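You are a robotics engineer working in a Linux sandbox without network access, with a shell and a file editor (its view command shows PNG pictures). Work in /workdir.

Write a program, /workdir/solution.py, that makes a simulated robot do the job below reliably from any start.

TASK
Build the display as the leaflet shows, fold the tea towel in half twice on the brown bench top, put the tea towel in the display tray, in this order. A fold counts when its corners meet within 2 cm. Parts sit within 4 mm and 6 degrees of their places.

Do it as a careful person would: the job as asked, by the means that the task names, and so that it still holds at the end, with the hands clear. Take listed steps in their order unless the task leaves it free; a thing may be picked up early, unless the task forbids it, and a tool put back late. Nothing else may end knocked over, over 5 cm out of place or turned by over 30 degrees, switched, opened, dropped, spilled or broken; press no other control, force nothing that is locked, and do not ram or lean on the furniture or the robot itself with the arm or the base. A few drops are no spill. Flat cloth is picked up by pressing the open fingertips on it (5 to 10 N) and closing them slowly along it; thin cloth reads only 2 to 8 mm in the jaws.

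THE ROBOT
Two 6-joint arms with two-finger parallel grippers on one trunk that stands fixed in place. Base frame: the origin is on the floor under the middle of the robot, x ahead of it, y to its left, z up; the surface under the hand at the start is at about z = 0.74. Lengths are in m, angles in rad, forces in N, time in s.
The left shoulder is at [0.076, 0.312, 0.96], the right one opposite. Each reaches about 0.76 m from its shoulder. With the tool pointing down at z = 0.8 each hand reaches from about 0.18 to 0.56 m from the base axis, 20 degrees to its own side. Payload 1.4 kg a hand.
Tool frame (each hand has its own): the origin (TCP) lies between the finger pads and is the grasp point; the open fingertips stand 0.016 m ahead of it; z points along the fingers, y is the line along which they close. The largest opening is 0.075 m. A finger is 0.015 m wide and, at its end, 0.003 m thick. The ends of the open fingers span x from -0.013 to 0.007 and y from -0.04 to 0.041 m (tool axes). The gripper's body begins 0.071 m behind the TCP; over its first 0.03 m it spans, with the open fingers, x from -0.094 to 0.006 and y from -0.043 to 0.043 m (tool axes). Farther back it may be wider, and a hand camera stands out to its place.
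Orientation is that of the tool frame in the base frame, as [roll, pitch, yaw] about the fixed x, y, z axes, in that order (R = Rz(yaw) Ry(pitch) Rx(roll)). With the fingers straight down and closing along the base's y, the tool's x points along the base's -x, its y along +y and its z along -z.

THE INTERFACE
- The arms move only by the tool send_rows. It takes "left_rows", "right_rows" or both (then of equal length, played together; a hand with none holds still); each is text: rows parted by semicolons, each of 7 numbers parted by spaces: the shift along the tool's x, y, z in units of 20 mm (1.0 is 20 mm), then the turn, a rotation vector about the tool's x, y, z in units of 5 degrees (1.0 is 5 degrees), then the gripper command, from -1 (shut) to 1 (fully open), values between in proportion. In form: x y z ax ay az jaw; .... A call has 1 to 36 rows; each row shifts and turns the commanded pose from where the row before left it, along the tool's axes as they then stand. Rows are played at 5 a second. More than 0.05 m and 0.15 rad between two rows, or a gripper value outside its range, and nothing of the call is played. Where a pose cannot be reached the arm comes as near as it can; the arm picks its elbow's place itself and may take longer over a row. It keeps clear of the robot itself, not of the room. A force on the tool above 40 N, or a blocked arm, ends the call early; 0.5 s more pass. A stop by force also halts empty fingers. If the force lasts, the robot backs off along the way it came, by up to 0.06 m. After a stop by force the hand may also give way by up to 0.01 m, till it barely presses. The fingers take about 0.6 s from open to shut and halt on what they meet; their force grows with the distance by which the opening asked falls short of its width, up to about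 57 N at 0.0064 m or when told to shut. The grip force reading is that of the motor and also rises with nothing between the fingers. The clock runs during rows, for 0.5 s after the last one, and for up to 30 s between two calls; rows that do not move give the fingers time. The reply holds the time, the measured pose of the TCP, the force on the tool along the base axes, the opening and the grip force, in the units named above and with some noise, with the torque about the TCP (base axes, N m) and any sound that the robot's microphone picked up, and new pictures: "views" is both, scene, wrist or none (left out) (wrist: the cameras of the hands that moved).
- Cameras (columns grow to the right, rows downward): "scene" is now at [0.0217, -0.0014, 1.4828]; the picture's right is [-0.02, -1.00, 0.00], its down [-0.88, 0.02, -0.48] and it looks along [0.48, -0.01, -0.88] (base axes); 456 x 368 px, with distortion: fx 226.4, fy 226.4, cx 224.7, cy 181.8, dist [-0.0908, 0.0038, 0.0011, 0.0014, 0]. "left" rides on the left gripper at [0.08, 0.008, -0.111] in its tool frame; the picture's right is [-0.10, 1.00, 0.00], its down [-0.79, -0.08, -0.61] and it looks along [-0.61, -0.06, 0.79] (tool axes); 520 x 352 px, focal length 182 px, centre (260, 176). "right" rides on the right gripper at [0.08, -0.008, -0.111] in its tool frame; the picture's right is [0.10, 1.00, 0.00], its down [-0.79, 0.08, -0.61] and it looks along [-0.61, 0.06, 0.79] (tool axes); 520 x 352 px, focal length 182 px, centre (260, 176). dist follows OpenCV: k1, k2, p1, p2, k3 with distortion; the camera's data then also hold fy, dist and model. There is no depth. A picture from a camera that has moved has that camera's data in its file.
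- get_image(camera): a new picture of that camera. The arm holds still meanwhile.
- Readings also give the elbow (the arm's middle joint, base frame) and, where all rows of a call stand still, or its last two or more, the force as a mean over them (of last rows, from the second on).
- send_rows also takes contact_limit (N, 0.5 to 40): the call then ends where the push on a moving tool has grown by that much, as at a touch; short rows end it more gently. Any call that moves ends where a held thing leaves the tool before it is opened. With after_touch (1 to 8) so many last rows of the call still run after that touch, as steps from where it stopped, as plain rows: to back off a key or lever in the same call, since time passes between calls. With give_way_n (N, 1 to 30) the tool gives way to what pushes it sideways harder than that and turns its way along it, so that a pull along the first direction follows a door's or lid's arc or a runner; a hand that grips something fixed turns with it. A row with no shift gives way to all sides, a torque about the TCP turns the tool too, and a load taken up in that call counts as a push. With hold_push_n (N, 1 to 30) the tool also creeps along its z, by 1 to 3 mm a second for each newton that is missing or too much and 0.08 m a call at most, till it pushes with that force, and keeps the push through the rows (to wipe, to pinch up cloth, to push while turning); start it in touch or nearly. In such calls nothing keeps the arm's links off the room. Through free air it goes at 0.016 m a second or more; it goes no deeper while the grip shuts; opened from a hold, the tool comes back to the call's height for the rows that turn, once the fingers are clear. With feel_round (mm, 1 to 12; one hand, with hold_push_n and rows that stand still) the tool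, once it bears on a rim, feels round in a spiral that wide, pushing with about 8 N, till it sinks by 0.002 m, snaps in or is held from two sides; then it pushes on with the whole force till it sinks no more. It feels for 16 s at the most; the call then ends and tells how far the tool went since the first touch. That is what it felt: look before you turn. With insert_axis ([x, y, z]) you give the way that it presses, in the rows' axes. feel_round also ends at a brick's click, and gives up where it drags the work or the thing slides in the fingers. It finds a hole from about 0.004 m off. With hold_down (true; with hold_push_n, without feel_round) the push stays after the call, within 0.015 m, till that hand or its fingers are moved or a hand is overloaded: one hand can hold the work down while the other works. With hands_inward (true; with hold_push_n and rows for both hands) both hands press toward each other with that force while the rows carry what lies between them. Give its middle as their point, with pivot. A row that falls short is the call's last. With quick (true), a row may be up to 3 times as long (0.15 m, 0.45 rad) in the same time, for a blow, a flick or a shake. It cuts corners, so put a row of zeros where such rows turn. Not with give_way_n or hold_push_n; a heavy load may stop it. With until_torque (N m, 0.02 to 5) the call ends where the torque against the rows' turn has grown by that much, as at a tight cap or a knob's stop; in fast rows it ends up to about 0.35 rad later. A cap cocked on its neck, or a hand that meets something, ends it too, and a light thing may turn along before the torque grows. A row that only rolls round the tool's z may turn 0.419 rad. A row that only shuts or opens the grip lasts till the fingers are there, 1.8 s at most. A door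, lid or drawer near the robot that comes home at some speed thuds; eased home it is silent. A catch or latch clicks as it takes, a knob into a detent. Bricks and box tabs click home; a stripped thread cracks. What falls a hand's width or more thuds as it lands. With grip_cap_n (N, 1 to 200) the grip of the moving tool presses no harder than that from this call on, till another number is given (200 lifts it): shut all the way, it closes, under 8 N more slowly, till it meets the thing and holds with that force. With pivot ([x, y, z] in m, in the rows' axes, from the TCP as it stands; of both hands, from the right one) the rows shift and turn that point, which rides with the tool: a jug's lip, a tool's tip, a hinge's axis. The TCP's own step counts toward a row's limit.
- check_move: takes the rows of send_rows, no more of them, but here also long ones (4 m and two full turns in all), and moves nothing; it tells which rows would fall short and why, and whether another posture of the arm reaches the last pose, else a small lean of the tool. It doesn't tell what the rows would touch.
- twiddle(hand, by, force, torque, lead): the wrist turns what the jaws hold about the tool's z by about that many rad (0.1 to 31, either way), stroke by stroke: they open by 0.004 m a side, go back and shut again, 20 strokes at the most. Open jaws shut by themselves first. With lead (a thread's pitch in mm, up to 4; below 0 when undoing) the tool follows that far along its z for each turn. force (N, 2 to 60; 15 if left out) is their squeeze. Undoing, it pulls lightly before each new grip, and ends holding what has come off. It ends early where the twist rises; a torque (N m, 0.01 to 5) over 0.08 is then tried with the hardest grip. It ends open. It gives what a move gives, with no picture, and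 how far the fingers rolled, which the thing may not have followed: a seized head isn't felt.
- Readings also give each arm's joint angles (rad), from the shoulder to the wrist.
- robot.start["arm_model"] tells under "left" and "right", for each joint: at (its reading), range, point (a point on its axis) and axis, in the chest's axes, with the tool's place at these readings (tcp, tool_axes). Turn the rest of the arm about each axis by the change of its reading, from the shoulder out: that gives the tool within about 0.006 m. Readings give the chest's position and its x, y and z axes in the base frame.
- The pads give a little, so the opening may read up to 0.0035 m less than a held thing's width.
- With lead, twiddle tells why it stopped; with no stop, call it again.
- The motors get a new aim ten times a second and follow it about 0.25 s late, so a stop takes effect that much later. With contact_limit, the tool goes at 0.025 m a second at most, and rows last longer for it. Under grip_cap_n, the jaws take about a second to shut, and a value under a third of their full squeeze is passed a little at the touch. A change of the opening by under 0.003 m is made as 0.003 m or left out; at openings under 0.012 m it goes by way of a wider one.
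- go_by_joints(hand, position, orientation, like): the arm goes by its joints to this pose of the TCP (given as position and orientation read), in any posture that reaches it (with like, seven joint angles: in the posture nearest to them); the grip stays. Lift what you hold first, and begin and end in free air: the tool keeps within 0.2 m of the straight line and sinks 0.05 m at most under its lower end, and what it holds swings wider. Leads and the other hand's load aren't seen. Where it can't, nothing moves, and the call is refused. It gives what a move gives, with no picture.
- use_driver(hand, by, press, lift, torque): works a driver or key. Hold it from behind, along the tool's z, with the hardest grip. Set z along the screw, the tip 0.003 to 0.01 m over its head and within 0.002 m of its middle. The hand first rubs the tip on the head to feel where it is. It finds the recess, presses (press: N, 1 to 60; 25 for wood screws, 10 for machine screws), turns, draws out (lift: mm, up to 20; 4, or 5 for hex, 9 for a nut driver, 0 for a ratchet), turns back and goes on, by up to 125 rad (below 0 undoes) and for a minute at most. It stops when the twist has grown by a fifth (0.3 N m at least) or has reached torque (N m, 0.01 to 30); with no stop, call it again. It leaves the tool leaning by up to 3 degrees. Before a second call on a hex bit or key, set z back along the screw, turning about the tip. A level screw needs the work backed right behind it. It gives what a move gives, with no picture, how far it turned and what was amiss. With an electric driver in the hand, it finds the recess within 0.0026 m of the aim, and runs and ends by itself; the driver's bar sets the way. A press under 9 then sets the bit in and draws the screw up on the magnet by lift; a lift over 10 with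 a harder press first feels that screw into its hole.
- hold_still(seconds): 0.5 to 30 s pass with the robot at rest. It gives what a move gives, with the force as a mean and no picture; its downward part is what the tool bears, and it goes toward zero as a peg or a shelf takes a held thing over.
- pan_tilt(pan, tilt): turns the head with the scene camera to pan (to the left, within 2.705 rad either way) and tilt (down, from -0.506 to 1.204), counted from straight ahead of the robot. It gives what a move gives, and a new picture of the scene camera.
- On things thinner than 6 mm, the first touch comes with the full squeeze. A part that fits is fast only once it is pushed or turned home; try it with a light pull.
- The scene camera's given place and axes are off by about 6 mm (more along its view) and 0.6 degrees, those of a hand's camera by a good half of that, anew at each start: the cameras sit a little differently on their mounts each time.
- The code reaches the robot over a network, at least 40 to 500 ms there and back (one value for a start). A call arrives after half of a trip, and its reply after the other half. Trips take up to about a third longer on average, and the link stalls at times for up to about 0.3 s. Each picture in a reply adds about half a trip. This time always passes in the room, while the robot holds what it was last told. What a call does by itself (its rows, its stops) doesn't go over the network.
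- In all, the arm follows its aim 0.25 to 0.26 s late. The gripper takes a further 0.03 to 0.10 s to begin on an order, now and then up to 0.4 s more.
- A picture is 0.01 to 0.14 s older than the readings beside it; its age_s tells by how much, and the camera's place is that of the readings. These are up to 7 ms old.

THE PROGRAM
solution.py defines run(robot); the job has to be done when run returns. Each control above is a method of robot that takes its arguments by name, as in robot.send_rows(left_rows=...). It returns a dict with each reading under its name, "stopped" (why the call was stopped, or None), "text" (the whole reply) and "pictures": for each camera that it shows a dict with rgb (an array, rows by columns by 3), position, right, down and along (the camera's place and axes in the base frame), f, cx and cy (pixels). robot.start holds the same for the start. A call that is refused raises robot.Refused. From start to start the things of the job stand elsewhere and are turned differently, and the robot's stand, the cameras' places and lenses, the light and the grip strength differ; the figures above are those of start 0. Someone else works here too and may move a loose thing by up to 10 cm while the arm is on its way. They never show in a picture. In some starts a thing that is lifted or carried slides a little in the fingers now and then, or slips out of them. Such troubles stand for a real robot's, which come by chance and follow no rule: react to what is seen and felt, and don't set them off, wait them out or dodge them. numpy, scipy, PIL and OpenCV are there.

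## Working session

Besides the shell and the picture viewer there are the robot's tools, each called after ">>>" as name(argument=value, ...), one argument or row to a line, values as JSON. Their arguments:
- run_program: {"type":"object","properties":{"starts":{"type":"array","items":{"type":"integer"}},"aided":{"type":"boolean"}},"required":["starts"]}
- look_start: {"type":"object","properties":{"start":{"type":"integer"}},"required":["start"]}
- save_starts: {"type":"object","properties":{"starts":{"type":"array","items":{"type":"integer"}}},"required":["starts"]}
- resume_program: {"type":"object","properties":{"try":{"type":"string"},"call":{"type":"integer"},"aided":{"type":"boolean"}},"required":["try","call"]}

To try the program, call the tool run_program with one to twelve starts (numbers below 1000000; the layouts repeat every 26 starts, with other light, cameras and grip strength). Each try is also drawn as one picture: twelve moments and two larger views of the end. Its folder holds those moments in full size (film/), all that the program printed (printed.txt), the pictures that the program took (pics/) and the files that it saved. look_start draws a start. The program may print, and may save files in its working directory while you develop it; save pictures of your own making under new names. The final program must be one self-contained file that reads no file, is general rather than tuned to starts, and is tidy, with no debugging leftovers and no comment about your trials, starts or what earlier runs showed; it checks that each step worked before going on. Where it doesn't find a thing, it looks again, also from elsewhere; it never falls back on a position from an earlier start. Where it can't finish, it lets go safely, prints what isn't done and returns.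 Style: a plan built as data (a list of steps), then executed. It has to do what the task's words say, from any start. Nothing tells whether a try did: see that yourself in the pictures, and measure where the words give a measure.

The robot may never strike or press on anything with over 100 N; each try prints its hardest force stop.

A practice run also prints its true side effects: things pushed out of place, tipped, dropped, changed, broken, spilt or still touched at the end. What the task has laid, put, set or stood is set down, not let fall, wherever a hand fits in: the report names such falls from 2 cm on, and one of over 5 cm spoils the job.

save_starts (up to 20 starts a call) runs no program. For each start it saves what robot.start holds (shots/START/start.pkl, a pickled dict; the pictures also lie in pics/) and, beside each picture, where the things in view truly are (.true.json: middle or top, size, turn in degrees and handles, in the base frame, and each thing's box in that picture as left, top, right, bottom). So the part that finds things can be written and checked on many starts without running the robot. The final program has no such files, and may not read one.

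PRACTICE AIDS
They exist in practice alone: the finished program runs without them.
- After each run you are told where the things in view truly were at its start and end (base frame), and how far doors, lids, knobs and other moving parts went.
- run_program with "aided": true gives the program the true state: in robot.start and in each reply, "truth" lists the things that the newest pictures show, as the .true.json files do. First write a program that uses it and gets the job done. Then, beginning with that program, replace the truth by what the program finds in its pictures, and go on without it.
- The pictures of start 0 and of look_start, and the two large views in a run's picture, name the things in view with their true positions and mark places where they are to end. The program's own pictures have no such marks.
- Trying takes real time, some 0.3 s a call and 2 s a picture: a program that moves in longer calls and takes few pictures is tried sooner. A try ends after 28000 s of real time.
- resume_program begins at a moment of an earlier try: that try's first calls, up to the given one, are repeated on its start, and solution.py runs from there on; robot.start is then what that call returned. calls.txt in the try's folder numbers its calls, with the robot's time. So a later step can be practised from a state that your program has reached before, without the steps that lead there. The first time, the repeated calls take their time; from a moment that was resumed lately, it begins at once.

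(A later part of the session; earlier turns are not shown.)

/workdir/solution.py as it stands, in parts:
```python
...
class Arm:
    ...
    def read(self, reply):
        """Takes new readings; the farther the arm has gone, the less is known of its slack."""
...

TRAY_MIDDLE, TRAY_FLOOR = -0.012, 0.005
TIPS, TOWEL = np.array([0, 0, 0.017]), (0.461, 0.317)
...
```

>>> run_program(
  starts=[260,263,265,268,272,279,287,292,296,300,308,311],
  aided=true,
)

```text
start 260: the program ran to its end; ended at 980 s after 439 calls; force stops 0; side effects: td hoop is still touched; picture: runs/059_start260/film.png
truly, at the start (base frame, m): display tray middle [0.516, -0.34, 0.754], turned -53.0 degrees; sign post middle [0.56, 0.524, 0.799], turned 166.0 degrees; sign post middle [0.549, 0.48, 0.799], turned 166.0 degrees; dark green sign middle [0.363, 0.565, 0.765], turned 139.0 degrees; cream label block middle [0.317, 0.4, 0.763], turned -12.0 degrees; little woven hoop middle [0.534, 0.417, 0.788], turned -104.0 degrees; tea towel middle [0.445, 0.11, 0.741], its own corners [[0.279, -0.123, 0.741], [0.596, -0.127, 0.745], [0.604, 0.335, 0.741], [0.287, 0.338, 0.741]], 100% lying open; brown bench top top [0.63, 0.1, 0.74], turned -90.0 degrees; display tray top [0.506, -0.347, 0.745], turned -53.0 degrees; post block middle [0.546, 0.465, 0.751], turned -104.0 degrees
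truly, at the end (base frame, m): display tray middle [0.362, -0.339, 0.754], turned -1.0 degrees; sign post middle [0.424, -0.19, 0.801], turned 78.0 degrees; sign post middle [0.307, -0.191, 0.801], turned 99.0 degrees; dark green sign middle [0.367, -0.218, 0.849], turned -25.0 degrees; cream label block middle [0.364, -0.189, 0.777], turned 0.0 degrees; little woven hoop middle [0.379, -0.189, 0.955], turned -4.0 degrees; tea towel middle [0.445, 0.11, 0.741], its own corners [[0.279, -0.123, 0.741], [0.596, -0.127, 0.745], [0.604, 0.335, 0.741], [0.287, 0.338, 0.741]], 100% lying open; brown bench top top [0.63, 0.1, 0.74], turned -90.0 degrees; display tray top [0.362, -0.351, 0.745], turned -1.0 degrees
4:26 5:45 6:114 7:172 8:228 9:295    344 False -3,-4,-3.5 1,10,-7.8 -0,13,-8.8
   375 False -0,13,-8.8 1,-3,-0.3 3,5,-1.6 -8,13,-15.1 -1,14,-17.9
Trouble when trying to fit the hoop: the sign is not where it was
Trouble when trying to fit the hoop: the sign is not where it was
Trouble when trying to fit the hoop: the sign is not where it was
Trouble when trying to fit the hoop: the sign is not where it was
Trouble when trying to fit the hoop: the sign is not where it was
calls 439 sim 980s real 1141s cpu 135s

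start 263: the program ran to its end; ended at 1055 s after 507 calls; force stops 0; side effects: none; picture: runs/059_start263/film.png
truly, at the start (base frame, m): display tray middle [0.502, -0.433, 0.754], turned 29.0 degrees; sign post middle [0.595, 0.437, 0.799], turned -177.0 degrees; sign post middle [0.598, 0.393, 0.799], turned -177.0 degrees; dark green sign middle [0.327, 0.401, 0.765], turned -114.0 degrees; cream label block middle [0.436, 0.314, 0.763], turned -56.0 degrees; little woven hoop middle [0.602, 0.328, 0.788], turned -87.0 degrees; tea towel middle [0.375, 0.009, 0.741], its own corners [[0.199, -0.216, 0.741], [0.515, -0.234, 0.745], [0.544, 0.226, 0.741], [0.227, 0.244, 0.741]], 100% lying open; brown bench top top [0.58, 0.0, 0.74], turned -90.0 degrees; display tray top [0.508, -0.443, 0.745], turned 29.0 degrees; post block middle [0.599, 0.378, 0.751], turned -87.0 degrees; display leaflet middle [0.688, 0.004, 0.873], turned -96.0 degrees
truly, at the end (base frame, m): display tray middle [0.365, -0.458, 0.754], turned -3.0 degrees; sign post middle [0.432, -0.311, 0.801], turned 76.0 degrees; dark green sign middle [0.372, -0.308, 0.861], turned 177.0 degrees; cream label block middle [0.372, -0.308, 0.777], turned -2.0 degrees; little woven hoop middle [0.416, -0.04, 0.746], turned -165.0 degrees; tea towel middle [0.374, 0.008, 0.741], its own corners [[0.198, -0.217, 0.741], [0.515, -0.233, 0.745], [0.544, 0.224, 0.741], [0.228, 0.244, 0.741]], 100% lying open; brown bench top top [0.58, 0.0, 0.74], turned -90.0 degrees
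4:26 5:47 6:109    160 False -2,-1,-0.8 -2,2,-2.4 -2,1,-2.2 -2,2,-1.3 -2,2,-1.6
7:187 8:241 9:302    352 False -1,-3,-4.0 0,13,-9.4
   369 False 0,13,-9.4 -1,-2,-1.3 4,17,-1.9
   385 False 4,17,-1.9 -3,-4,-6.0 2,15,-5.8
   402 False 2,15,-5.8 -3,-2,-6.2 1,14,-10.8
   420 False 1,14,-10.8 2,-2,0.0 4,16,-1.0
   437 False 4,16,-1.0 -1,-2,-4.7 4,10,-5.7 -7,16,-21.0
   455 False -7,16,-21.0 -1,-3,-4.5 5,12,-5.4 -1,17,-13.3
Trouble when trying to fit the hoop: no way to get the hoop to its place
Trouble when trying to fit the hoop: no way to get the hoop to its place
Trouble when trying to fit the hoop: no way to get the hoop to its place
Trouble when trying to fit the hoop: no way to get the hoop to its place
Trouble when trying to fit the hoop: no way to get the hoop to its place
calls 507 sim 1055s real 1315s cpu 126s

start 265: the program ran to its end; ended at 950 s after 455 calls; force stops 0; side effects: td hoop is still touched; picture: runs/059_start265/film.png
truly, at the start (base frame, m): display tray middle [0.487, -0.419, 0.754], turned 94.0 degrees; sign post middle [0.598, 0.338, 0.799], turned 147.0 degrees; sign post middle [0.574, 0.3, 0.799], turned 147.0 degrees; dark green sign middle [0.434, 0.357, 0.765], turned -108.0 degrees; cream label block middle [0.314, 0.221, 0.763], turned 167.0 degrees; little woven hoop middle [0.539, 0.246, 0.788], turned -123.0 degrees; tea towel middle [0.445, -0.04, 0.741], its own corners [[0.279, -0.273, 0.741], [0.596, -0.277, 0.745], [0.604, 0.185, 0.741], [0.287, 0.188, 0.741]], 100% lying open; brown bench top top [0.63, -0.05, 0.74], turned -90.0 degrees; display tray top [0.499, -0.418, 0.745], turned 94.0 degrees; post block middle [0.566, 0.287, 0.751], turned -123.0 degrees
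truly, at the end (base frame, m): display tray middle [0.364, -0.478, 0.754], turned -3.0 degrees; sign post middle [0.431, -0.331, 0.801], turned 76.0 degrees; sign post middle [0.315, -0.323, 0.801], turned 86.0 degrees; dark green sign middle [0.373, -0.293, 0.849], turned -154.0 degrees; cream label block middle [0.372, -0.328, 0.777], turned 178.0 degrees; little woven hoop middle [0.352, -0.318, 0.95], turned 4.0 degrees; tea towel middle [0.445, -0.04, 0.741], its own corners [[0.279, -0.273, 0.741], [0.596, -0.277, 0.745], [0.604, 0.185, 0.741], [0.287, 0.188, 0.741]], 100% lying open; brown bench top top [0.63, -0.05, 0.74], turned -90.0 degrees
4:26 5:43    99 False -6,-3,-1.3 4,6,-0.9 10,8,-1.4 10,9,1.9 8,11,1.3 8,10,3.7
6:129 7:181 8:240 9:309 Trouble when trying to fit the hoop: the hoop cannot be led to its place
   390 False -1,-2,-4.8 4,11,-7.4 0,-3,-3.3 -0,16,-6.4
   406 False -0,16,-6.4 -1,-2,-3.6 -1,23,-12.1
Trouble when trying to fit the hoop: the sign is not where it was
Trouble when trying to fit the hoop: the sign is not where it was
Trouble when trying to fit the hoop: the sign is not where it was
Trouble when trying to fit the hoop: the sign is not where it was
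calls 455 sim 950s real 1125s cpu 134s

start 268: the program ran to its end; ended at 901 s after 396 calls; force stops 0; side effects: none; picture: runs/059_start268/film.png
truly, at the start (base frame, m): display tray middle [0.445, -0.388, 0.754], turned 3.0 degrees; sign post middle [0.481, 0.457, 0.799], turned -144.0 degrees; sign post middle [0.508, 0.42, 0.799], turned -144.0 degrees; dark green sign middle [0.281, 0.523, 0.765], turned 113.0 degrees; cream label block middle [0.288, 0.334, 0.763], turned 30.0 degrees; little woven hoop middle [0.546, 0.368, 0.788], turned -54.0 degrees; tea towel middle [0.422, 0.04, 0.741], its own corners [[0.258, -0.194, 0.741], [0.574, -0.196, 0.745], [0.58, 0.265, 0.741], [0.263, 0.267, 0.741]], 100% lying open; brown bench top top [0.58, 0.05, 0.74], turned -90.0 degrees; display tray top [0.446, -0.4, 0.745], turned 3.0 degrees; post block middle [0.517, 0.408, 0.751], turned -54.0 degrees
truly, at the end (base frame, m): display tray middle [0.353, -0.407, 0.754], turned 1.0 degrees; sign post middle [0.41, -0.256, 0.801], turned 80.0 degrees; sign post middle [0.29, -0.259, 0.801], turned 102.0 degrees; dark green sign middle [0.349, -0.258, 0.861], turned 1.0 degrees; cream label block middle [0.35, -0.257, 0.777], turned 2.0 degrees; little woven hoop middle [0.349, -0.258, 0.912], turned -179.0 degrees; tea towel middle [0.421, 0.04, 0.741], its own corners [[0.258, -0.194, 0.741], [0.574, -0.195, 0.745], [0.58, 0.265, 0.741], [0.262, 0.267, 0.741]], 100% lying open; brown bench top top [0.58, 0.05, 0.74], turned -90.0 degrees; display tray top [0.353, -0.419, 0.745], turned 1.0 degrees
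4:24 5:41 6:110 7:171 8:231 9:300    351 False -1,-5,-3.3 2,13,-3.5
  D p 59,150,47 /0 | p -60,149,47 /0 | s -1,149,107 0/0 | l -0,150,23 1/0 | h -1,148,158 0/0
10:379  T0,0,0  D p 60,150,47 /0 | p -60,149,47 /0 | s -1,149,107 0/0 | l -0,150,23 1/0 | h -1,149,158 0/0
calls 396 sim 901s real 1015s cpu 87s

start 272: the program ran to its end; ended at 1410 s after 675 calls; force stops 0; side effects: none; picture: runs/059_start272/film.png
truly, at the start (base frame, m): display tray middle [0.426, -0.482, 0.754], turned 85.0 degrees; sign post middle [0.509, 0.353, 0.799], turned 156.0 degrees; sign post middle [0.49, 0.312, 0.799], turned 156.0 degrees; dark green sign middle [0.321, 0.248, 0.765], turned -9.0 degrees; cream label block middle [0.272, 0.389, 0.763], turned 69.0 degrees; little woven hoop middle [0.464, 0.252, 0.788], turned -114.0 degrees; tea towel middle [0.395, -0.04, 0.741], its own corners [[0.229, -0.273, 0.741], [0.546, -0.277, 0.745], [0.554, 0.185, 0.741], [0.237, 0.188, 0.741]], 100% lying open; brown bench top top [0.58, -0.05, 0.74], turned -90.0 degrees; display tray top [0.438, -0.483, 0.745], turned 85.0 degrees; post block middle [0.484, 0.298, 0.751], turned -114.0 degrees
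truly, at the end (base frame, m): display tray middle [0.356, -0.481, 0.754], turned 1.0 degrees; sign post middle [0.413, -0.331, 0.801], turned 79.0 degrees; sign post middle [0.293, -0.333, 0.801], turned 102.0 degrees; dark green sign middle [0.353, -0.331, 0.861], turned 1.0 degrees; cream label block middle [0.354, -0.331, 0.777], turned 1.0 degrees; little woven hoop middle [0.354, -0.33, 0.912], turned 1.0 degrees; tea towel middle [0.395, -0.04, 0.741], its own corners [[0.229, -0.273, 0.741], [0.546, -0.277, 0.745], [0.554, 0.185, 0.741], [0.237, 0.188, 0.741]], 100% lying open; brown bench top top [0.58, -0.05, 0.74], turned -90.0 degrees; display tray top [0.356, -0.493, 0.745], turned 1.0 degrees
4:26 5:67    120 False -3,-3,-2.5 8,3,-0.9 29,9,0.1 41,15,2.5
6:162 7:218 8:300 Trouble when trying to fit the sign: something has left the left hand
9:389    445 False -3,-6,-1.4 5,3,-2.9 7,10,-3.5 6,9,-0.8 10,5,-1.7
   462 False 10,5,-1.7 -2,-5,-3.8 4,19,-4.3
   490 False 4,19,-4.3 -4,-3,-3.9 4,14,-8.0
   507 False 4,14,-8.0 -3,-3,-1.5 3,14,-5.0
   524 False 3,14,-5.0 0,-3,-3.3 1,14,-7.9
   541 False 1,14,-7.9 -4,-3,-2.5 5,15,-7.3
   558 False 5,15,-7.3 -3,-4,-3.2 4,14,-9.1
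   575 False 4,14,-9.1 2,-2,-0.8 3,19,-2.8
   594 False 3,19,-2.8 4,-2,-1.4 3,9,-2.7 3,11,-3.8 -13,17,-10.3
   611 False -13,17,-10.3 -3,-5,-3.8 3,14,-5.6
   629 False 3,14,-5.6 -4,-2,-2.7 1,9,-4.5 -1,22,-11.4
Trouble when trying to fit the hoop: the hoop does not get to its place
  D p 60,151,47 /2 | p -60,151,47 /2 | s -0,155,107 0/2 | l 1,150,23 0/0 | h -0,156,158 2/2
10:658  T1,0,-1  D p 60,149,47 /0 | p -60,149,47 /0 | s -0,150,107 0/0 | l 1,150,23 0/0 | h 1,151,158 0/0
calls 675 sim 1410s real 1670s cpu 181s

start 279: the program ran to its end; ended at 302 s after 149 calls; force stops 0; side effects: none; picture: runs/059_start279/film.png
truly, at the start (base frame, m): display tray middle [0.517, -0.351, 0.754], turned 17.0 degrees; sign post middle [0.555, 0.574, 0.799], turned -170.0 degrees; sign post middle [0.563, 0.53, 0.799], turned -170.0 degrees; dark green sign middle [0.475, 0.463, 0.765], turned -85.0 degrees; cream label block middle [0.295, 0.384, 0.763], turned 15.0 degrees; little woven hoop middle [0.574, 0.466, 0.788], turned -80.0 degrees; tea towel middle [0.495, 0.118, 0.741], its own corners [[0.347, -0.127, 0.741], [0.663, -0.107, 0.745], [0.637, 0.354, 0.741], [0.321, 0.334, 0.741]], 100% lying open; brown bench top top [0.63, 0.1, 0.74], turned -90.0 degrees; display tray top [0.52, -0.362, 0.745], turned 17.0 degrees; post block middle [0.565, 0.515, 0.751], turned -80.0 degrees
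truly, at the end (base frame, m): display tray middle [0.419, -0.34, 0.754], turned -1.0 degrees; sign post middle [0.563, 0.53, 0.799], turned -170.0 degrees; dark green sign middle [0.475, 0.463, 0.765], turned -85.0 degrees; cream label block middle [0.373, 0.023, 0.747], turned 0.0 degrees; little woven hoop middle [0.574, 0.466, 0.788], turned -80.0 degrees; tea towel middle [0.495, 0.118, 0.741], its own corners [[0.347, -0.127, 0.741], [0.663, -0.107, 0.745], [0.637, 0.354, 0.741], [0.321, 0.334, 0.741]], 100% lying open; post block middle [0.565, 0.515, 0.751], turned -80.0 degrees
4:26 5:44 Trouble when trying to fit the label: the right hand missed the label
Trouble when trying to fit the label: the right hand missed the label
Trouble when trying to fit the label: the right hand missed the label
Trouble when trying to fit the label: the right hand missed the label
Trouble when trying to fit the label: the right hand missed the label
calls 149 sim 302s real 293s cpu 39s

start 287: the program ran to its end; ended at 1345 s after 685 calls; force stops 0; side effects: none; picture: runs/059_start287/film.png
truly, at the start (base frame, m): display tray middle [0.551, -0.407, 0.754], turned 26.0 degrees; sign post middle [0.496, 0.45, 0.799], turned -173.0 degrees; sign post middle [0.502, 0.405, 0.799], turned -173.0 degrees; dark green sign middle [0.62, 0.601, 0.765], turned -9.0 degrees; cream label block middle [0.385, 0.36, 0.763], turned -76.0 degrees; little woven hoop middle [0.51, 0.341, 0.788], turned -83.0 degrees; tea towel middle [0.541, 0.031, 0.741], its own corners [[0.374, -0.201, 0.741], [0.691, -0.206, 0.745], [0.701, 0.255, 0.741], [0.384, 0.26, 0.741]], 100% lying open; brown bench top top [0.68, 0.05, 0.74], turned -90.0 degrees; display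 tray top [0.556, -0.418, 0.745], turned 26.0 degrees; post block middle [0.504, 0.39, 0.751], turned -83.0 degrees
truly, at the end (base frame, m): display tray middle [0.469, -0.394, 0.754], turned 3.0 degrees; sign post middle [0.522, -0.241, 0.801], turned 59.0 degrees; sign post middle [0.402, -0.247, 0.801], turned 82.0 degrees; dark green sign middle [0.462, -0.244, 0.861], turned 3.0 degrees; cream label block middle [0.461, -0.244, 0.777], turned -177.0 degrees; little woven hoop middle [0.462, -0.244, 0.912], turned -178.0 degrees; tea towel middle [0.541, 0.031, 0.741], its own corners [[0.374, -0.201, 0.741], [0.691, -0.206, 0.745], [0.701, 0.255, 0.741], [0.383, 0.258, 0.741]], 100% lying open; brown bench top top [0.68, 0.05, 0.74], turned -90.0 degrees; display tray top [0.47, -0.406, 0.745], turned 3.0 degrees
4:26 5:49    108 False -7,-2,-3.6 4,6,-2.4 22,16,0.5
6:136    188 False -1,-3,1.1 -3,1,1.6 -3,1,0.6 -2,1,1.8 -2,0,0.4
   211 False -2,0,0.4 0,1,-1.1 -4,7,-0.4 -3,11,-1.5 -4,11,2.4 -3,10,1.3
   231 False -3,10,1.3 2,2,-10.0 -3,5,-10.9 -3,4,-11.5 -3,8,-11.3 -3,7,-12.5
   251 False -3,7,-12.5 -1,-2,0.3 -4,2,0.5 -3,1,-0.6 -3,1,0.8 -2,0,-0.4
   270 False -2,0,-0.4 3,3,-9.4 -1,7,-12.1 -0,5,-13.0 0,10,-13.6 -2,9,-14.2
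7:319 8:404 Trouble when trying to fit the sign: the sign has slipped in the fingers
   493 False -5,4,-3.7 -5,-4,-2.9 7,-2,-1.8 2,-7,-2.7 5,-7,-3.0 8,-5,-4.2
9:522    572 False -2,-4,-4.2 -1,12,-11.0 -0,15,-13.0
   589 False -0,15,-13.0 7,-1,12.0 1,21,13.4
   606 False 1,21,13.4 -1,-6,-0.4 0,14,-5.8
   624 False 0,14,-5.8 -3,-4,-4.5 0,12,-8.3 -0,16,-9.7
   641 False -0,16,-9.7 -2,-4,-2.0 -2,13,-8.2 -3,15,-12.3
  D p 61,150,47 /0 | p -59,150,47 /0 | s 1,149,107 0/0 | l -0,150,23 0/0 | h 1,149,158 1/0
10:669  T0,0,0  D p 61,150,47 /0 | p -59,150,47 /0 | s 1,150,107 0/0 | l -0,150,23 0/0 | h 1,150,158 -1/0
calls 685 sim 1345s real 1629s cpu 158s

start 292: the program ran to its end; ended at 819 s after 380 calls; force stops 0; side effects: none; picture: runs/059_start292/film.png
truly, at the start (base frame, m): display tray middle [0.566, -0.542, 0.754], turned 91.0 degrees; sign post middle [0.453, 0.36, 0.799], turned -161.0 degrees; sign post middle [0.467, 0.318, 0.799], turned -161.0 degrees; dark green sign middle [0.306, 0.239, 0.765], turned -30.0 degrees; cream label block middle [0.62, 0.25, 0.763], turned 62.0 degrees; little woven hoop middle [0.488, 0.256, 0.788], turned -71.0 degrees; tea towel middle [0.412, -0.098, 0.741], its own corners [[0.236, -0.323, 0.741], [0.552, -0.341, 0.745], [0.582, 0.119, 0.741], [0.265, 0.137, 0.741]], 100% lying open; brown bench top top [0.58, -0.1, 0.74], turned -90.0 degrees; display tray top [0.578, -0.542, 0.745], turned 91.0 degrees; post block middle [0.472, 0.303, 0.751], turned -71.0 degrees
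truly, at the end (base frame, m): display tray middle [0.349, -0.549, 0.754], turned -1.0 degrees; sign post middle [0.411, -0.4, 0.801], turned 78.0 degrees; sign post middle [0.291, -0.398, 0.801], turned 95.0 degrees; dark green sign middle [0.351, -0.4, 0.861], turned -1.0 degrees; cream label block middle [0.351, -0.399, 0.777], turned 180.0 degrees; little woven hoop middle [0.351, -0.4, 0.912], turned 179.0 degrees; tea towel middle [0.412, -0.098, 0.741], its own corners [[0.236, -0.323, 0.741], [0.552, -0.341, 0.745], [0.582, 0.119, 0.741], [0.265, 0.137, 0.741]], 100% lying open; display tray top [0.349, -0.561, 0.745], turned -1.0 degrees
4:26 5:47 6:119 7:175 8:234 9:299   D p 59,151,47 /0 | p -61,150,47 /0 | s -1,149,107 0/0 | l -1,150,23 1/0 | h -1,149,158 1/0
10:361  T1,-3,0  D p 59,150,47 /0 | p -61,150,47 /0 | s -1,149,107 0/0 | l -1,150,23 1/0 | h -1,149,158 0/0
calls 380 sim 819s real 919s cpu 82s

start 296: the program ran to its end; ended at 1035 s after 474 calls; force stops 1, the hardest at 40 N; side effects: td hoop is still touched; picture: runs/059_start296/film.png
truly, at the start (base frame, m): display tray middle [0.45, -0.376, 0.754], turned -89.0 degrees; sign post middle [0.483, 0.508, 0.799], turned -142.0 degrees; sign post middle [0.511, 0.472, 0.799], turned -142.0 degrees; dark green sign middle [0.341, 0.399, 0.765], turned -24.0 degrees; cream label block middle [0.305, 0.569, 0.763], turned -94.0 degrees; little woven hoop middle [0.551, 0.421, 0.788], turned -52.0 degrees; tea towel middle [0.414, 0.072, 0.741], its own corners [[0.237, -0.152, 0.741], [0.553, -0.172, 0.745], [0.584, 0.288, 0.741], [0.268, 0.308, 0.741]], 100% lying open; brown bench top top [0.58, 0.05, 0.74], turned -90.0 degrees; display tray top [0.438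, -0.376, 0.745], turned -89.0 degrees; post block middle [0.52, 0.46, 0.751], turned -52.0 degrees
truly, at the end (base frame, m): display tray middle [0.37, -0.406, 0.754], turned 0.0 degrees; sign post middle [0.311, -0.255, 0.801], turned 101.0 degrees; cream label block middle [0.371, -0.256, 0.777], turned 179.0 degrees; little woven hoop middle [0.338, -0.045, 0.746], turned 175.0 degrees; tea towel middle [0.413, 0.073, 0.741], its own corners [[0.238, -0.15, 0.741], [0.551, -0.171, 0.745], [0.584, 0.288, 0.741], [0.268, 0.308, 0.741]], 100% lying open
4:26 5:49    105 False -5,-2,-3.2 6,2,-3.1 16,7,-3.1 18,6,-4.0 16,9,-5.4 14,9,-9.2
6:134 7:191 8:256 9:323    372 False -1,-2,-2.2 -0,15,-5.7
   389 False -0,15,-5.7 3,0,1.5 3,15,0.7
Trouble when trying to fit the hoop: no way to get the hoop to its place
Trouble when trying to fit the hoop: no way to get the hoop to its place
Trouble when trying to fit the hoop: the right arm does not follow its aim
Trouble when trying to fit the hoop: the right arm does not follow its aim
 [471 left lead 3] [473 row 1 (left hand): 40 N ]Trouble when trying to fit the hoop: stopped in row 1 (left hand): the force on the tool passed its limit at 40 N (the readings are from after the stop); the commanded pose is now the measured one
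calls 474 sim 1035s real 1157s cpu 102s

start 300: the program ran to its end; ended at 177 s after 90 calls; force stops 0; side effects: none; picture: runs/059_start300/film.png
truly, at the start (base frame, m): display tray middle [0.549, -0.425, 0.754], turned 86.0 degrees; sign post middle [0.517, 0.368, 0.799], turned 180.0 degrees; sign post middle [0.517, 0.323, 0.799], turned 180.0 degrees; dark green sign middle [0.338, 0.4, 0.765], turned 83.0 degrees; cream label block middle [0.651, 0.366, 0.763], turned -142.0 degrees; little woven hoop middle [0.517, 0.258, 0.788], turned -90.0 degrees; tea towel middle [0.445, -0.04, 0.741], its own corners [[0.279, -0.273, 0.741], [0.596, -0.277, 0.745], [0.604, 0.185, 0.741], [0.287, 0.188, 0.741]], 100% lying open; brown bench top top [0.63, -0.05, 0.74], turned -90.0 degrees; post block middle [0.517, 0.308, 0.751], turned -90.0 degrees
truly, at the end (base frame, m): display tray middle [0.371, -0.479, 0.754], turned -1.0 degrees; sign post middle [0.517, 0.368, 0.799], turned 180.0 degrees; sign post middle [0.517, 0.323, 0.799], turned 180.0 degrees; cream label block middle [0.665, 0.348, 0.746], turned -142.0 degrees; little woven hoop middle [0.517, 0.258, 0.788], turned -90.0 degrees; tea towel middle [0.445, -0.04, 0.741], its own corners [[0.279, -0.273, 0.741], [0.596, -0.277, 0.745], [0.604, 0.185, 0.741], [0.287, 0.188, 0.741]], 100% lying open; display tray top [0.371, -0.491, 0.745], turned -1.0 degrees
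4:26 5:48 Trouble when trying to fit the label: the left hand missed the label
Trouble when trying to fit the label: no way to get the label to its place
Trouble when trying to fit the label: no way to get the label to its place
Trouble when trying to fit the label: no way to get the label to its place
Trouble when trying to fit the label: no way to get the label to its place
calls 90 sim 177s real 217s cpu 39s

start 308: the program ran to its end; ended at 1636 s after 810 calls; force stops 0; side effects: none; picture: runs/059_start308/film.png
truly, at the start (base frame, m): display tray middle [0.492, -0.461, 0.754], turned 81.0 degrees; sign post middle [0.462, 0.382, 0.799], turned -147.0 degrees; sign post middle [0.486, 0.344, 0.799], turned -147.0 degrees; dark green sign middle [0.384, 0.296, 0.765], turned 98.0 degrees; cream label block middle [0.302, 0.365, 0.763], turned 27.0 degrees; little woven hoop middle [0.521, 0.289, 0.788], turned -57.0 degrees; tea towel middle [0.395, -0.04, 0.741], its own corners [[0.229, -0.273, 0.741], [0.546, -0.277, 0.745], [0.554, 0.185, 0.741], [0.237, 0.188, 0.741]], 100% lying open; brown bench top top [0.58, -0.05, 0.74], turned -90.0 degrees; display tray top [0.504, -0.463, 0.745], turned 81.0 degrees; post block middle [0.494, 0.331, 0.751], turned -57.0 degrees
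truly, at the end (base frame, m): display tray middle [0.392, -0.461, 0.754], turned 5.0 degrees; sign post middle [0.439, -0.307, 0.801], turned 84.0 degrees; sign post middle [0.319, -0.317, 0.801], turned 99.0 degrees; dark green sign middle [0.379, -0.313, 0.861], turned 5.0 degrees; cream label block middle [0.379, -0.312, 0.777], turned 5.0 degrees; little woven hoop middle [0.38, -0.313, 0.912], turned -176.0 degrees; tea towel middle [0.395, -0.04, 0.741], its own corners [[0.229, -0.273, 0.741], [0.546, -0.277, 0.745], [0.554, 0.185, 0.741], [0.237, 0.188, 0.741]], 100% lying open; brown bench top top [0.58, -0.05, 0.74], turned -90.0 degrees; display tray top [0.393, -0.473, 0.745], turned 5.0 degrees
4:26  [58 right lead 4] [59 right lead 5]5:80 Trouble when trying to fit the label: the label has slipped in the fingers
6:173    224 False -0,-3,-2.6 -1,-2,-3.1 -1,-2,-3.7 -0,1,0.2 -0,1,0.1
   264 False -9,-1,-16.9 -0,-4,3.1 0,10,4.5 6,16,-5.7
   281 False 6,16,-5.7 -1,-5,0.5 0,2,1.6 3,12,1.5 2,10,3.4 1,9,1.5 0,9,1.4
   298 False 0,9,1.4 -0,-6,-0.5 0,2,1.0 3,11,1.1 3,9,3.0 1,8,1.6
   316 False 1,8,1.6 0,-4,1.7 2,9,3.1 5,14,-7.2
   353 False -8,0,-17.0 -1,-3,2.1 2,16,3.4
   373 False 2,16,3.4 -1,-3,2.1 -1,-2,1.6 -1,-2,1.4 -0,-2,3.5 -0,-2,3.2
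   389 False -0,-2,3.2 0,-4,2.9 1,13,3.9 7,19,-6.0
   425 False -10,-0,-17.3 0,-3,2.3 2,8,3.3 7,14,-7.2
Trouble when trying to fit the first post: the first post does not get to its place
   442 False 7,14,-7.2 0,-5,-0.2 3,4,2.1 4,15,1.3
   501 False -9,-1,-17.5 0,-5,2.8 -1,1,3.9 2,10,2.8 2,10,3.6 2,9,1.9 1,9,2.0
   522 False 1,9,2.0 0,-5,0.5 -1,3,1.6 1,7,1.2 1,7,2.4 -0,5,0.5 -0,5,0.3
   539 False -0,5,0.3 -1,-2,2.8 1,14,4.1
   575 False 9,15,-21.1 0,-1,2.6 5,18,1.7
7:603 8:662 9:733   D p 60,150,47 /0 | p -60,150,47 /0 | s 0,150,107 0/0 | l 0,150,23 0/0 | h 1,149,158 2/0
10:793  T1,-1,0  D p 60,149,47 /0 | p -60,150,47 /0 | s -0,149,107 0/0 | l 0,150,23 0/0 | h 1,148,158 -1/0
calls 810 sim 1636s real 1927s cpu 206s

start 311: the program ran to its end; ended at 1466 s after 689 calls; force stops 0; side effects: td hoop is still touched; picture: runs/059_start311/film.png
truly, at the start (base frame, m): display tray middle [0.484, -0.41, 0.754], turned -53.0 degrees; sign post middle [0.585, 0.515, 0.799], turned -173.0 degrees; sign post middle [0.591, 0.471, 0.799], turned -173.0 degrees; dark green sign middle [0.343, 0.491, 0.765], turned -102.0 degrees; cream label block middle [0.478, 0.444, 0.763], turned 141.0 degrees; little woven hoop middle [0.598, 0.406, 0.788], turned -83.0 degrees; tea towel middle [0.497, 0.075, 0.741], its own corners [[0.341, -0.165, 0.741], [0.658, -0.155, 0.745], [0.647, 0.306, 0.741], [0.33, 0.297, 0.741]], 100% lying open; brown bench top top [0.68, 0.05, 0.74], turned -90.0 degrees; display tray top [0.475, -0.417, 0.745], turned -53.0 degrees; post block middle [0.592, 0.456, 0.751], turned -83.0 degrees
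truly, at the end (base frame, m): display tray middle [0.411, -0.367, 0.754], turned 3.0 degrees; sign post middle [0.464, -0.215, 0.801], turned 103.0 degrees; sign post middle [0.348, -0.222, 0.801], turned 102.0 degrees; dark green sign middle [0.408, -0.249, 0.849], turned 159.0 degrees; little woven hoop middle [0.389, -0.196, 0.949], turned 6.0 degrees; tea towel middle [0.497, 0.077, 0.741], its own corners [[0.341, -0.162, 0.741], [0.657, -0.154, 0.745], [0.648, 0.308, 0.741], [0.331, 0.299, 0.741]], 100% lying open; brown bench top top [0.68, 0.05, 0.74], turned -90.0 degrees
4:26 5:45 6:109 7:166 8:220 9:287    336 False -1,-4,-2.2 1,15,-5.4
   354 False 1,15,-5.4 2,-5,-2.2 3,8,-4.9 1,13,-7.8
   371 False 1,13,-7.8 -2,-4,-2.7 1,13,-6.0
   389 False 1,13,-6.0 -1,-3,-2.9 2,12,-4.2 1,25,-7.8
   405 False 1,25,-7.8 -2,-6,-4.0 2,14,-6.2
   423 False 2,14,-6.2 -4,-3,-5.8 2,9,-6.5 1,19,-11.8
   439 False 1,19,-11.8 -3,-6,-3.9 2,12,-7.2 0,14,-10.5
   454 False 0,14,-10.5 -2,-3,-3.5 1,14,-7.9
   470 False 1,14,-7.9 -2,-4,-2.6 -1,13,-7.8 -1,15,-11.4
Trouble when trying to fit the hoop: the sign is not where it was
   499 False -1,15,-11.4 3,-3,1.9 2,13,0.7
   516 False 2,13,0.7 -2,-4,-2.8 3,14,-4.8
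   532 False 3,14,-4.8 1,-1,-1.3 4,13,-2.5
   549 False 4,13,-2.5 2,-3,2.1 1,18,1.1
   567 False 1,18,1.1 1,-4,-0.8 2,13,-2.9 -5,23,-14.4
   584 False -5,23,-14.4 -1,-4,-2.2 2,15,-3.6
 [592 left lead 4]   604 False 2,15,-3.6 -1,-3,-3.2 3,10,-4.5 0,20,-10.5
Trouble when trying to fit the hoop: the sign is not where it was
Trouble when trying to fit the hoop: the sign is not where it was
Trouble when trying to fit the hoop: the sign is not where it was
   658 False 0,20,-10.5 -5,-6,-8.0 3,16,-11.2
   675 False 3,16,-11.2 -8,-2,-14.2 -14,17,-35.4
Trouble when trying to fit the hoop: the sign is not where it was
calls 689 sim 1466s real 1825s cpu 180s
```

```bash
cd /workdir; cat src/n_display.py; ls runs | cut -d_ -f1 | uniq -c | tail -n 22
```

```text
LABEL_DEPTH, POST_DEPTH, SIGN_DEPTH, HOOP_DEPTH = 0.014, 0.022, 0.02, 0.018
SIGN_SEAT = np.array([0, RAIL_Y, RAIL_Z - POST_DEPTH + 0.11 - SIGN_DEPTH])
HOOP_SEAT = SIGN_SEAT + UP * (0.05 - HOOP_DEPTH)
# How a part can shift in its socket. The posts rock in their holes, and with them the sign.
ROCKING = spread(0, np.array([2.5, 1, 0]))
PLAY = {LABEL: SEATED, POST: SEATED + spread(0, np.array([1.5, 1.5, 0])), HOOP: SEATED + spread(0, np.array([0, 0, 2.5])),
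        SIGN: SEATED / 3 + doubt_about(UP * (SIGN_DEPTH - 0.11), np.eye(3), ROCKING, pose())}
WATCH_VIEWS = [(heading, tilt, aside) for heading in (-0.9, -0.6, -0.3, 0, 0.3, 0.6) for tilt in (1.1, 0.9, 0.7)
               for aside in (-0.5, 0, 0.5)]


# Ways into a tight socket. A part leans so that one corner dips in, slides to the socket's wall and is stood up
# against that. Each way gives that corner and where it first touches (mm along and across), then its stages: the
# lean along and across and the twist (degrees), and the force along, across and up (N).
ASTRAY = 13
PEG_WAY = ((0, 6), (0, -4), [(0, 20, 0, 0, 3, -2), (0, 20, 0, 0, 2, -3), (0, 0, 0, 0, 1.2, -3.5)])
WAYS = {
    POST: PEG_WAY,
    HOOP: PEG_WAY,
    SIGN: ((0, 6), (0, 4), [(0, 20, 0, 0, -2.5, -2), (0, 20, 0, 1.5, -1.2, -2), (0, 20, 0, -1.5, -1.2, -2),
                            (0, 0, 0, 0, -1, -4)]),
    LABEL: ((35, 6), (-4, -4), [(7, 20, 3, 3, 2.5, -2), (7, 20, 3, 3, 0.6, -2), (0, 20, 3, 1.5, 0.3, -2.5),
                                (0, 20, 0, 0, 2, -2), (0, 0, 0, 0, 1.2, -4)]),
}


class Socket:
    """The place of a part: its pose on the thing that takes it, and how deep it goes in there."""

    def __init__(self, host, point, depth):
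        self.host, self.local, self.depth = host, pose(np.array(point) - UP * depth), depth
        self.misses = 0

    @property
    def T(self):
        return self.host.T @ self.local


class Entry:
    """One way of a part into its socket: its turn there, and the directions along and across."""

    def __init__(self, socket, shape, turn, along, across):
        self.socket, self.turn, self.axes = socket, pose(R=rz(turn)), np.array([along, across, UP])
        corner, start, stages = WAYS[shape]
        self.corner, self.start = np.array(corner) @ self.axes[:2] / 1000, np.array([*start, 0.0])
        self.leans, self.forces = np.hsplit(np.array(stages, float), 2)

    @property
    def seat(self):
        return self.socket.T @ self.turn

    def pose(self, lean, at):
        """The part's pose at this lean, with its corner so many mm from the socket's mouth."""
        place = self.corner + UP * self.socket.depth + at @ self.axes / 1000
        R = rot(np.cross(*self.axes[:2]) * np.radians(lean[2])) @ rot(np.cross(UP, np.radians(lean) @ self.axes))
        return self.socket.T @ pose(place, R) @ pose(-self.corner) @ self.turn

    def over(self, height):
        return self.pose(self.leans[0], self.start + UP * height)

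    def holds(self, T):
        """Whether a part at T sits in the socket."""
        off = inv(self.seat) @ T
        return np.hypot(*off[:2, 3]) < 0.009 and off[2, 3] < 0.004 and off[2, 2] > np.cos(0.14)

    def reached(self, T):
        """Where the corner is, with the part at T."""
        place = apply(inv(self.socket.T) @ T @ inv(self.turn), self.corner)
        return self.axes @ (place - self.corner - UP * self.socket.depth) * 1000


class Builder(Handler):
    """Moves the tray and fits the parts of the display."""

    def tray_path(self, goal):
        """Poses that slide the tray toward a goal, swerving round the towel and the leaflet."""
        world = self.world
        outlines = [world.towel.corners] + [world.leaflet.corners] * world.leaflet.known
        return slide_path(on_bench(world.tray.T), goal, TRAY.corners, outlines, 0.02)

    def move_tray(self, goal):
        tray, arm = self.world.tray, self.arm["right"]
        for attempt in range(5):
            self.locate(tray)
            path = self.tray_path(goal)
            distance, angle = gap(tray.T, path[-1])
            if distance + 0.2 * angle < 0.02 + 0.008 * attempt:
                return
            for count in (len(path), len(path) * 2 // 3, len(path) // 3):
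                poses = [tray.T] + path[:count][::-3]
                rated = [(min(min(arm.ease(T @ g.T) for T in poses), 0.3) - 0.3 * g.cost, g) for g in TRAY_GRASPS]
                grasp = next((g for ease, g in sorted(rated, key=lambda entry: -entry[0])
                              if ease > 0.03 and self.can_hold("right", tray, g, tray.T, 0.008)), None)
                if grasp:
                    self.drag_tray(grasp, goal, count / len(path))
                    break
        raise Trouble("the tray does not get to its place")

    def drag_tray(self, grasp, goal, share):
        tray, arm = self.world.tray, self.arm["right"]
        self.come_to("right", tray, grasp)
        self.rig.set_jaws({"right": 0.0}, rows=5)
        path, G = self.tray_path(goal), inv(on_bench(tray.T)) @ arm.tool
        if arm.width > 0.002:
            path = path[:round(len(path) * share)]
            aims = [T @ G for T in path]
            for _ in range(2):
                self.rig.follow({"right": aims}, free=False)
                tray.put(None, on_bench(arm.tool @ inv(G)), STANDING, STANDING)
                if not self.look("right", [tray]) or gap(tray.T, path[-1])[0] > 0.04 or self.rig.stopped:
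                    break
                aims, G = line(aims[-1], path[-1] @ inv(on_bench(tray.T)) @ aims[-1], 0.008, 0.03), inv(on_bench(tray.T)) @ arm.tool
            self.rig.move("right", arm.tool, free=False)
        self.let_go("right", grasp.opening, 0.07)
        self.look("right", [tray])

    def building_place(self):
        towel = self.world.towel.corners
        return pose([max(0.36, towel[:, 0].min() + 0.09), towel[:, 1].min() - 0.06 - RAIL_Y, BENCH_Z])

    def entries(self, part, grasp, socket):
        """The entries by which the right hand can bring a part into its socket with this grasp, the best first."""
        arm, count = self.arm["right"], 24 if part.shape is POST else 2
        obstacles = self.obstacles("right", [part], other_arm=False)

        def awkward(turn):
            T = socket.T @ pose(R=rz(turn)) @ grasp.T
            return -arm.comfort(T) - 0.25 * T[1, 2]

        for turn in sorted(np.arange(count) * 2 * np.pi / count, key=awkward)[:8]:
            if not self.can_hold("right", part, grasp, socket.T @ pose(R=rz(turn)), 0.003, True):
                continue
            if part.shape in (POST, HOOP):
                closing = unit(rz(turn) @ grasp.T[:3, 1] * (1, 1, 0))
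                ways = [(np.cross(closing, UP), s * closing) for s in (1, -1)]
            else:
                ways = [(a * X_AXIS, b * Y_AXIS) for a in (1, -1) for b in (1, -1)]
            entries = [Entry(socket, part.shape, turn, *axes) for axes in ways]
            for entry in sorted(entries, key=lambda e: (e.over(0) @ grasp.T)[2, 2] - arm.comfort(e.over(0) @ grasp.T)):
                tools = [entry.pose(lean, -UP * 5) @ grasp.T for lean in np.unique(entry.leans, axis=0)]
                if self.can_lift("right", entry.over(0) @ grasp.T, 0.025) and all(
                        self.fits("right", T, obstacles, 0.004, width=grasp.width, load=False) for T in tools):
                    yield entry

    def holds(self, part, T):
        """The ways in which a part can be picked up from T."""
        sides = [side for side, s in SIDE.items() if s * T[1, 3] < 0.16 or self.care < 0.3]
        holds = [(side, g) for side in sides for g in GRASPS[part.shape]
                 if self.can_lift(side, T @ g.aim, 0.035) and self.can_hold(side, part, g, T)]
        return sorted(holds, key=lambda hold: hold[1].cost - 2 * min(0.25, self.arm[hold[0]].ease(T @ hold[1].aim)))

    def relay_places(self, part, rest):
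        """Free poses between the arms at which a part can be set down and taken up again."""
        near = self.world.towel.corners[:, 0].min() + 0.02 + 0.3 * np.ptp(part.shape.corners, axis=0).max()
        others = [s for thing in self.world.things if thing is not part for s in thing.solids]
        for yaw in np.radians([0, 180, 25, -25, 155, 205, 55, -55, 125, 235, 90, 270]):
            for dx, y in ((0, 0), (0, 0.07), (0, -0.07), (0.06, 0)):
                T = pose([max(0.33, near) + dx, y, BENCH_Z + 0.001], rz(yaw)) @ rest
                if clearance(placed(part.shape.solids, T), others) >= 0.03:
                    yield T

    def put_down(self, side, part):
        """Sets a part down between the arms in any way that the hand can, the steadiest first."""
        grasp, shape = Grasp(inv(part.local), self.arm[side].width), part.shape
        rests = [FLAT[0] @ rz(k * np.pi / 6) for k in range(12)] if shape is POST else [np.eye(3)] * (shape is not HOOP) + [*FLAT]
        for self.care, tilt in product((1.0, 0.3), (0, 0.12, -0.12, 0.25, -0.25, 0.6, -0.6, 1.0, -1.0)):
            for R in [R @ rot(axis * tilt) for R in rests for axis in (grasp.T[:3, 1], grasp.T[:3, 0])]:
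                for T in self.relay_places(part, pose(-UP * (shape.corners @ R[2]).min(), R)):
                    if self.can_hold(side, part, grasp, T, leaving=True) and self.can_lift(side, T @ grasp.T, 0.04):
                        self.set_down(side, part, T)
                        return part.lose()

    def way_on(self, part, holds, socket):
        """The best of these holds for getting a part to its socket, and the move that follows it; or None."""
        fitting = cache(lambda grasp: any(self.entries(part, grasp, socket)))
        for side, grasp in holds:
            if side == "right" and (grasp.cost < 0.3 or part.shape in (POST, HOOP)) and fitting(grasp):
                return side, grasp, (self.insert, part, socket)
        if part.shape in (LABEL, SIGN):
            finals = [g for g in GRASPS[part.shape] if g.cost < 0.3 and fitting(g)]
            places = [T for T in self.relay_places(part, pose()) if any(self.can_hold("right", part, g, T) for g in finals)]
            for side, grasp in holds:
                for T in places:
                    if self.can_hold(side, part, grasp, T, leaving=True) and self.can_lift(side, T @ grasp.T, 0.04):
                        return side, grasp, (self.set_down, side, part, T)
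        pairs = [(grasp, final) for side, grasp in holds if side == "left" for final in GRASPS[part.shape]
                 if final.cost < 1.3 and np.linalg.norm((grasp.T - final.T) @ (0, 0, PAD, 1)) > 0.012]
        for margin in (0.015, 0.007):
            for grasp, final in sorted(pairs, key=lambda pair: pair[0].cost + pair[1].cost):
                if fitting(final) and self.hands_clear(grasp, final, margin * max(self.care, 0.4)):
                    T = self.meeting(part, grasp, final)
                    if T is not None:
                        return "left", grasp, (self.hand_over, part, final, T)
        return None

    def fit(self, part, socket):
        """Brings a part from wherever it is into its socket."""
        for _ in range(14):
            side = self.holder(part)
            if not side:
                self.locate(part)
                if part.parent is socket.host:
                    return
            for self.care in (1.0, 0.5, 0.15):
                holds = [(side, Grasp(inv(part.local), self.arm[side].width))] if side else self.holds(part, part.T)
                way = self.way_on(part, holds, socket)
                if way:
                    break
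            else:
                if side:
                    self.put_down(side, part)
                raise Trouble(f"no way to get the {part.name} to its place")
            if side:
                way[2][0](*way[2][1:])
            else:
                self.pick(way[0], part, way[1])
        raise Trouble(f"the {part.name} does not get to its place")

    def watch_poses(self, part, entry):
        """Two poses from which the left camera sees a part over its socket from different sides, the better one last."""
        left, right = self.arm["left"], self.arm["right"]
        tool, mouth = entry.seat @ inv(part.local), entry.seat[:3, 3] + UP * entry.socket.depth
        busy = [s for P in (shifted(tool, UP * 0.03), tool, drawn_back(tool, 0.04))
                for s in right.solids(right.need(P), right.width + LOOSE)]
        fixed = right.solids(right.q, right.width) + [s for thing in self.world.things if thing is not part for s in thing.solids]
        edges = apply(part.T, part.shape.edges[:, :3])
        marks, rated = edges[edges[:, 2] < part.middle[2]], []
        obstacles, outward = self.obstacles("left") + busy, heading_of(mouth - arm_base("left"))
        for heading, tilt, aside in WATCH_VIEWS:
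            poses = (viewpoint(mouth, distance, outward + heading, tilt, aside) for distance in np.arange(0.19, 0.44, 0.04))
            P = next((P for P in poses if self.fits("left", P, obstacles, 0.03)), None)
            if P is None:
                continue
            eye = (P @ left.camera.local)[:3, 3]
            screens = [(s, Q, 0.002) for s, Q in fixed + fingers(P, OPENING)]
            sight = unit(mouth - eye)
            rated.append((0.3 * abs(sight @ right.tool[:3, 1]) + 0.8 * min(-sight[2], 0.45) - 0.1 * abs(aside)
                          - hidden(eye, marks, screens).mean() - 2 * np.linalg.norm(eye - mouth), sight, P))
        if not rated:
            raise Trouble(f"the left camera gets no view of the {part.name}'s place")
        best = max(rated, key=lambda view: view[0])
        other = max(rated, key=lambda view: view[0] + np.linalg.norm(np.cross(view[1], best[1])))
        return [other[2], best[2]][other is best:]

    def insert(self, part, socket):
        arm, world = self.arm["right"], self.world
        entries = list(islice(self.entries(part, Grasp(inv(part.local), arm.width), socket), 1 + socket.misses % 4))
        entry = entries[socket.misses % 4 % len(entries)]
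        display = [thing for thing in world.things if world.tray in (thing, thing.parent)]
        with suppress(Missing):
            self.confirm("scene", world.tray)
        self.make_way("left", socket.T[:3, 3])
        self.open_hand("left")
        self.carry_to("right", part, entry.over(15))
        with suppress(Missing):
            self.confirm("right", world.tray)
        seen = self.look("right", display[1:])
        for P in self.watch_poses(part, entry):
            self.go("left", P)
            seen += self.look("left", display + [part])
        seen += self.look("right", display + [part])
        self.check_width("right", part)
        if socket.host not in seen:
            raise Trouble(f"the {socket.host.name} is not where it was")
        if np.dot(gap(part.T, entry.over(15)), (1, 0.1)) > 0.035:
            return
        home = self.slide_in(part, entry)
        if home and part.shape in (SIGN, HOOP):
            self.rig.move("right", shifted(entry.seat, (part.T - entry.seat)[:3, 3] * UP) @ inv(part.local), 0.003, 0.02, free=False)
            world.belief.forget(world.sign, PLAY[SIGN], 1.0)
        elif home:
            world.tray.local = shifted(world.tray.T, (part.T - entry.seat)[:3, 3] * (0.7, 0.7, 0))
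            self.rig.move("right", arm.tool, free=False)
        world.belief.forget(world.tray, STANDING / 3, 1.0)
        world.belief.forget(part, part.play / 3, 1.0)
        if not (home and part in self.look_twice(display + [part]) and entry.holds(part.T)):
            socket.misses += 1
            self.rig.move("right", shifted(arm.tool, UP * (0.015 - entry.reached(part.T)[2] / 1000)), 0.003, free=False)
            return
        part.put(socket.host, entry.seat, PLAY[part.shape], PLAY[part.shape])
        self.let_go("right", arm.width + LOOSE)
        if part not in self.look_twice(display + [part]):
            raise Trouble(f"the {part.name} has not stayed in its place")

    def display_true(self):
        """Whether a close look from two sides shows the sign upright, and the hoop on it and in line with it."""
        world, seen = self.world, []
        self.locate(world.tray)
        for part in (world.sign, world.hoop):
            world.belief.forget(part, part.play, 1.0)
        for heading in (0.7, -0.7):
            side = self.look_closely(world.sign.middle, [(0.26, heading * share, 0.55) for share in (1, 0.5, 0)])
            seen += self.look(side, [world.tray, world.sign, world.hoop])
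        if world.sign not in seen:
            raise Trouble("the sign is not to be seen on its posts")
        off = inv(world.tray.T @ pose(HOOP_SEAT)) @ world.hoop.T
        self.note("%d,%d,%d" % (*apply(off, HOOP.middle)[:2] * 1000, np.degrees(off[1, 0])))
        return np.hypot(*apply(off, HOOP.middle)[:2]) < 0.0045 and abs(off[1, 0]) < 0.09

    def true_up(self, anyway=False):
        """Stands the sign upright and turns the hoop into line, by gripping the hoop just where it belongs."""
        world = self.world
        for attempt in range(3):
            if (attempt or not anyway) and self.display_true():
                return
            seat, self.care = world.tray.T @ pose(HOOP_SEAT), 1.0
            holds = [(side, g) for side, g in self.holds(world.hoop, seat) if g.cost < 0.3 and g.width < 0.01]
            if not holds:
                raise Trouble("the hoop is out of reach")
            side, grasp = holds[0]
            self.make_way(OTHER[side], seat[:3, 3])
            self.open_hand(side, 0.045)
            self.go(side, self.stand_off(side, seat @ grasp.T, 0.07))
            self.confirm(side, world.tray)
            seat = world.tray.T @ pose(HOOP_SEAT)
            self.rig.move(side, seat @ grasp.T, 0.008)
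            self.rig.settle({side: seat @ grasp.T}, 0.001, 3)
            self.rig.set_jaws({side: 0.0}, rows=10)
            self.let_go(side, 0.03)
            for part, place in ((world.sign, SIGN_SEAT), (world.hoop, HOOP_SEAT)):
                part.put(part.parent, world.tray.T @ pose(place), part.play / 4, part.play)
        raise Trouble("the display does not stand true")

    def look_twice(self, things):
        return self.look("right", things) + self.look("left", things)

    def press(self, part, entry, stops):
        """Moves the part through leans, places of its corner and forces there. Returns where the corner gets to."""
        arm, path = self.arm["right"], []
        for lean, at, force in stops:
            T = entry.pose(lean, at)
            corner = apply(T @ inv(entry.turn), entry.corner)
            path.append(arm.pressing(T @ inv(part.local), corner, entry.socket.T[:3, :3] @ (force @ entry.axes)))
        if not (self.rig.track({"right": path}, free=False) and arm.aim_known):
            raise Trouble(f"the {part.name} cannot be led to its place")
        return entry.reached(part.T)

    def slide_in(self, part, entry):
        """Feels a part into its socket. Returns whether the hand has gone all the way."""
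        lean, force, depth = entry.leans[0], -1.5 * UP, entry.socket.depth * 1000
        kept = np.array([part.shape is LABEL, 1, 1])
        self.rig.move("right", entry.over(6) @ inv(part.local), 0.005)
        self.rig.settle({"right": entry.over(6) @ inv(part.local)}, 0.0015, 2)
        self.check_width("right", part)
        at = self.press(part, entry, [(lean, entry.start + UP * z, force * (z < 0)) for z in (3, 0, -1)])
        for next_lean, next_force in zip(entry.leans, entry.forces):
            count = 3 + int(np.abs(next_lean - lean).max() / 2.5)
            at = self.press(part, entry, [(lean + (next_lean - lean) * k / count, at * kept,
                                           force + (next_force - force) * min(1, k / 3)) for k in range(1, count + 1)])
            lean, force = next_lean, next_force
            if abs(at[1]) > ASTRAY:
                return False
        for _ in range(4):
            if at[2] < 1 - depth or np.hypot(*at[:2]) > ASTRAY:
                break
            before, at = at, self.press(part, entry, [(lean, at * kept - UP * z, -4 * UP) for z in (1, 2, 3)])
            if at[2] > before[2] - 1.5:
                break
        return at[2] < 4 - depth and abs(at[1]) <= ASTRAY
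     12 038
      1 039
      1 040
      1 041
      1 042
      1 043
     12 044
     12 045
     12 046
      1 047
     12 048
     12 049
     12 050
     12 051
     12 052
     12 053
      1 054
     12 055
     12 056
     12 057
     12 058
     12 059
```

```bash
cd /workdir; python3 - <<'E'
import glob,difflib
a=open(sorted(glob.glob('runs/052_*/solution.py'))[0]).read();b=open('runs/059_start260/solution.py').read()
a=a[:a.index('TRAY_MIDDLE')];b=b[:b.index('TRAY_MIDDLE')]
for l in difflib.unified_diff(a.splitlines(),b.splitlines(),lineterm='',n=1): print(l[:200])
E
```

```text
Traceback (most recent call last):
  File "<stdin>", line 3, in <module>
ValueError: substring not found
```

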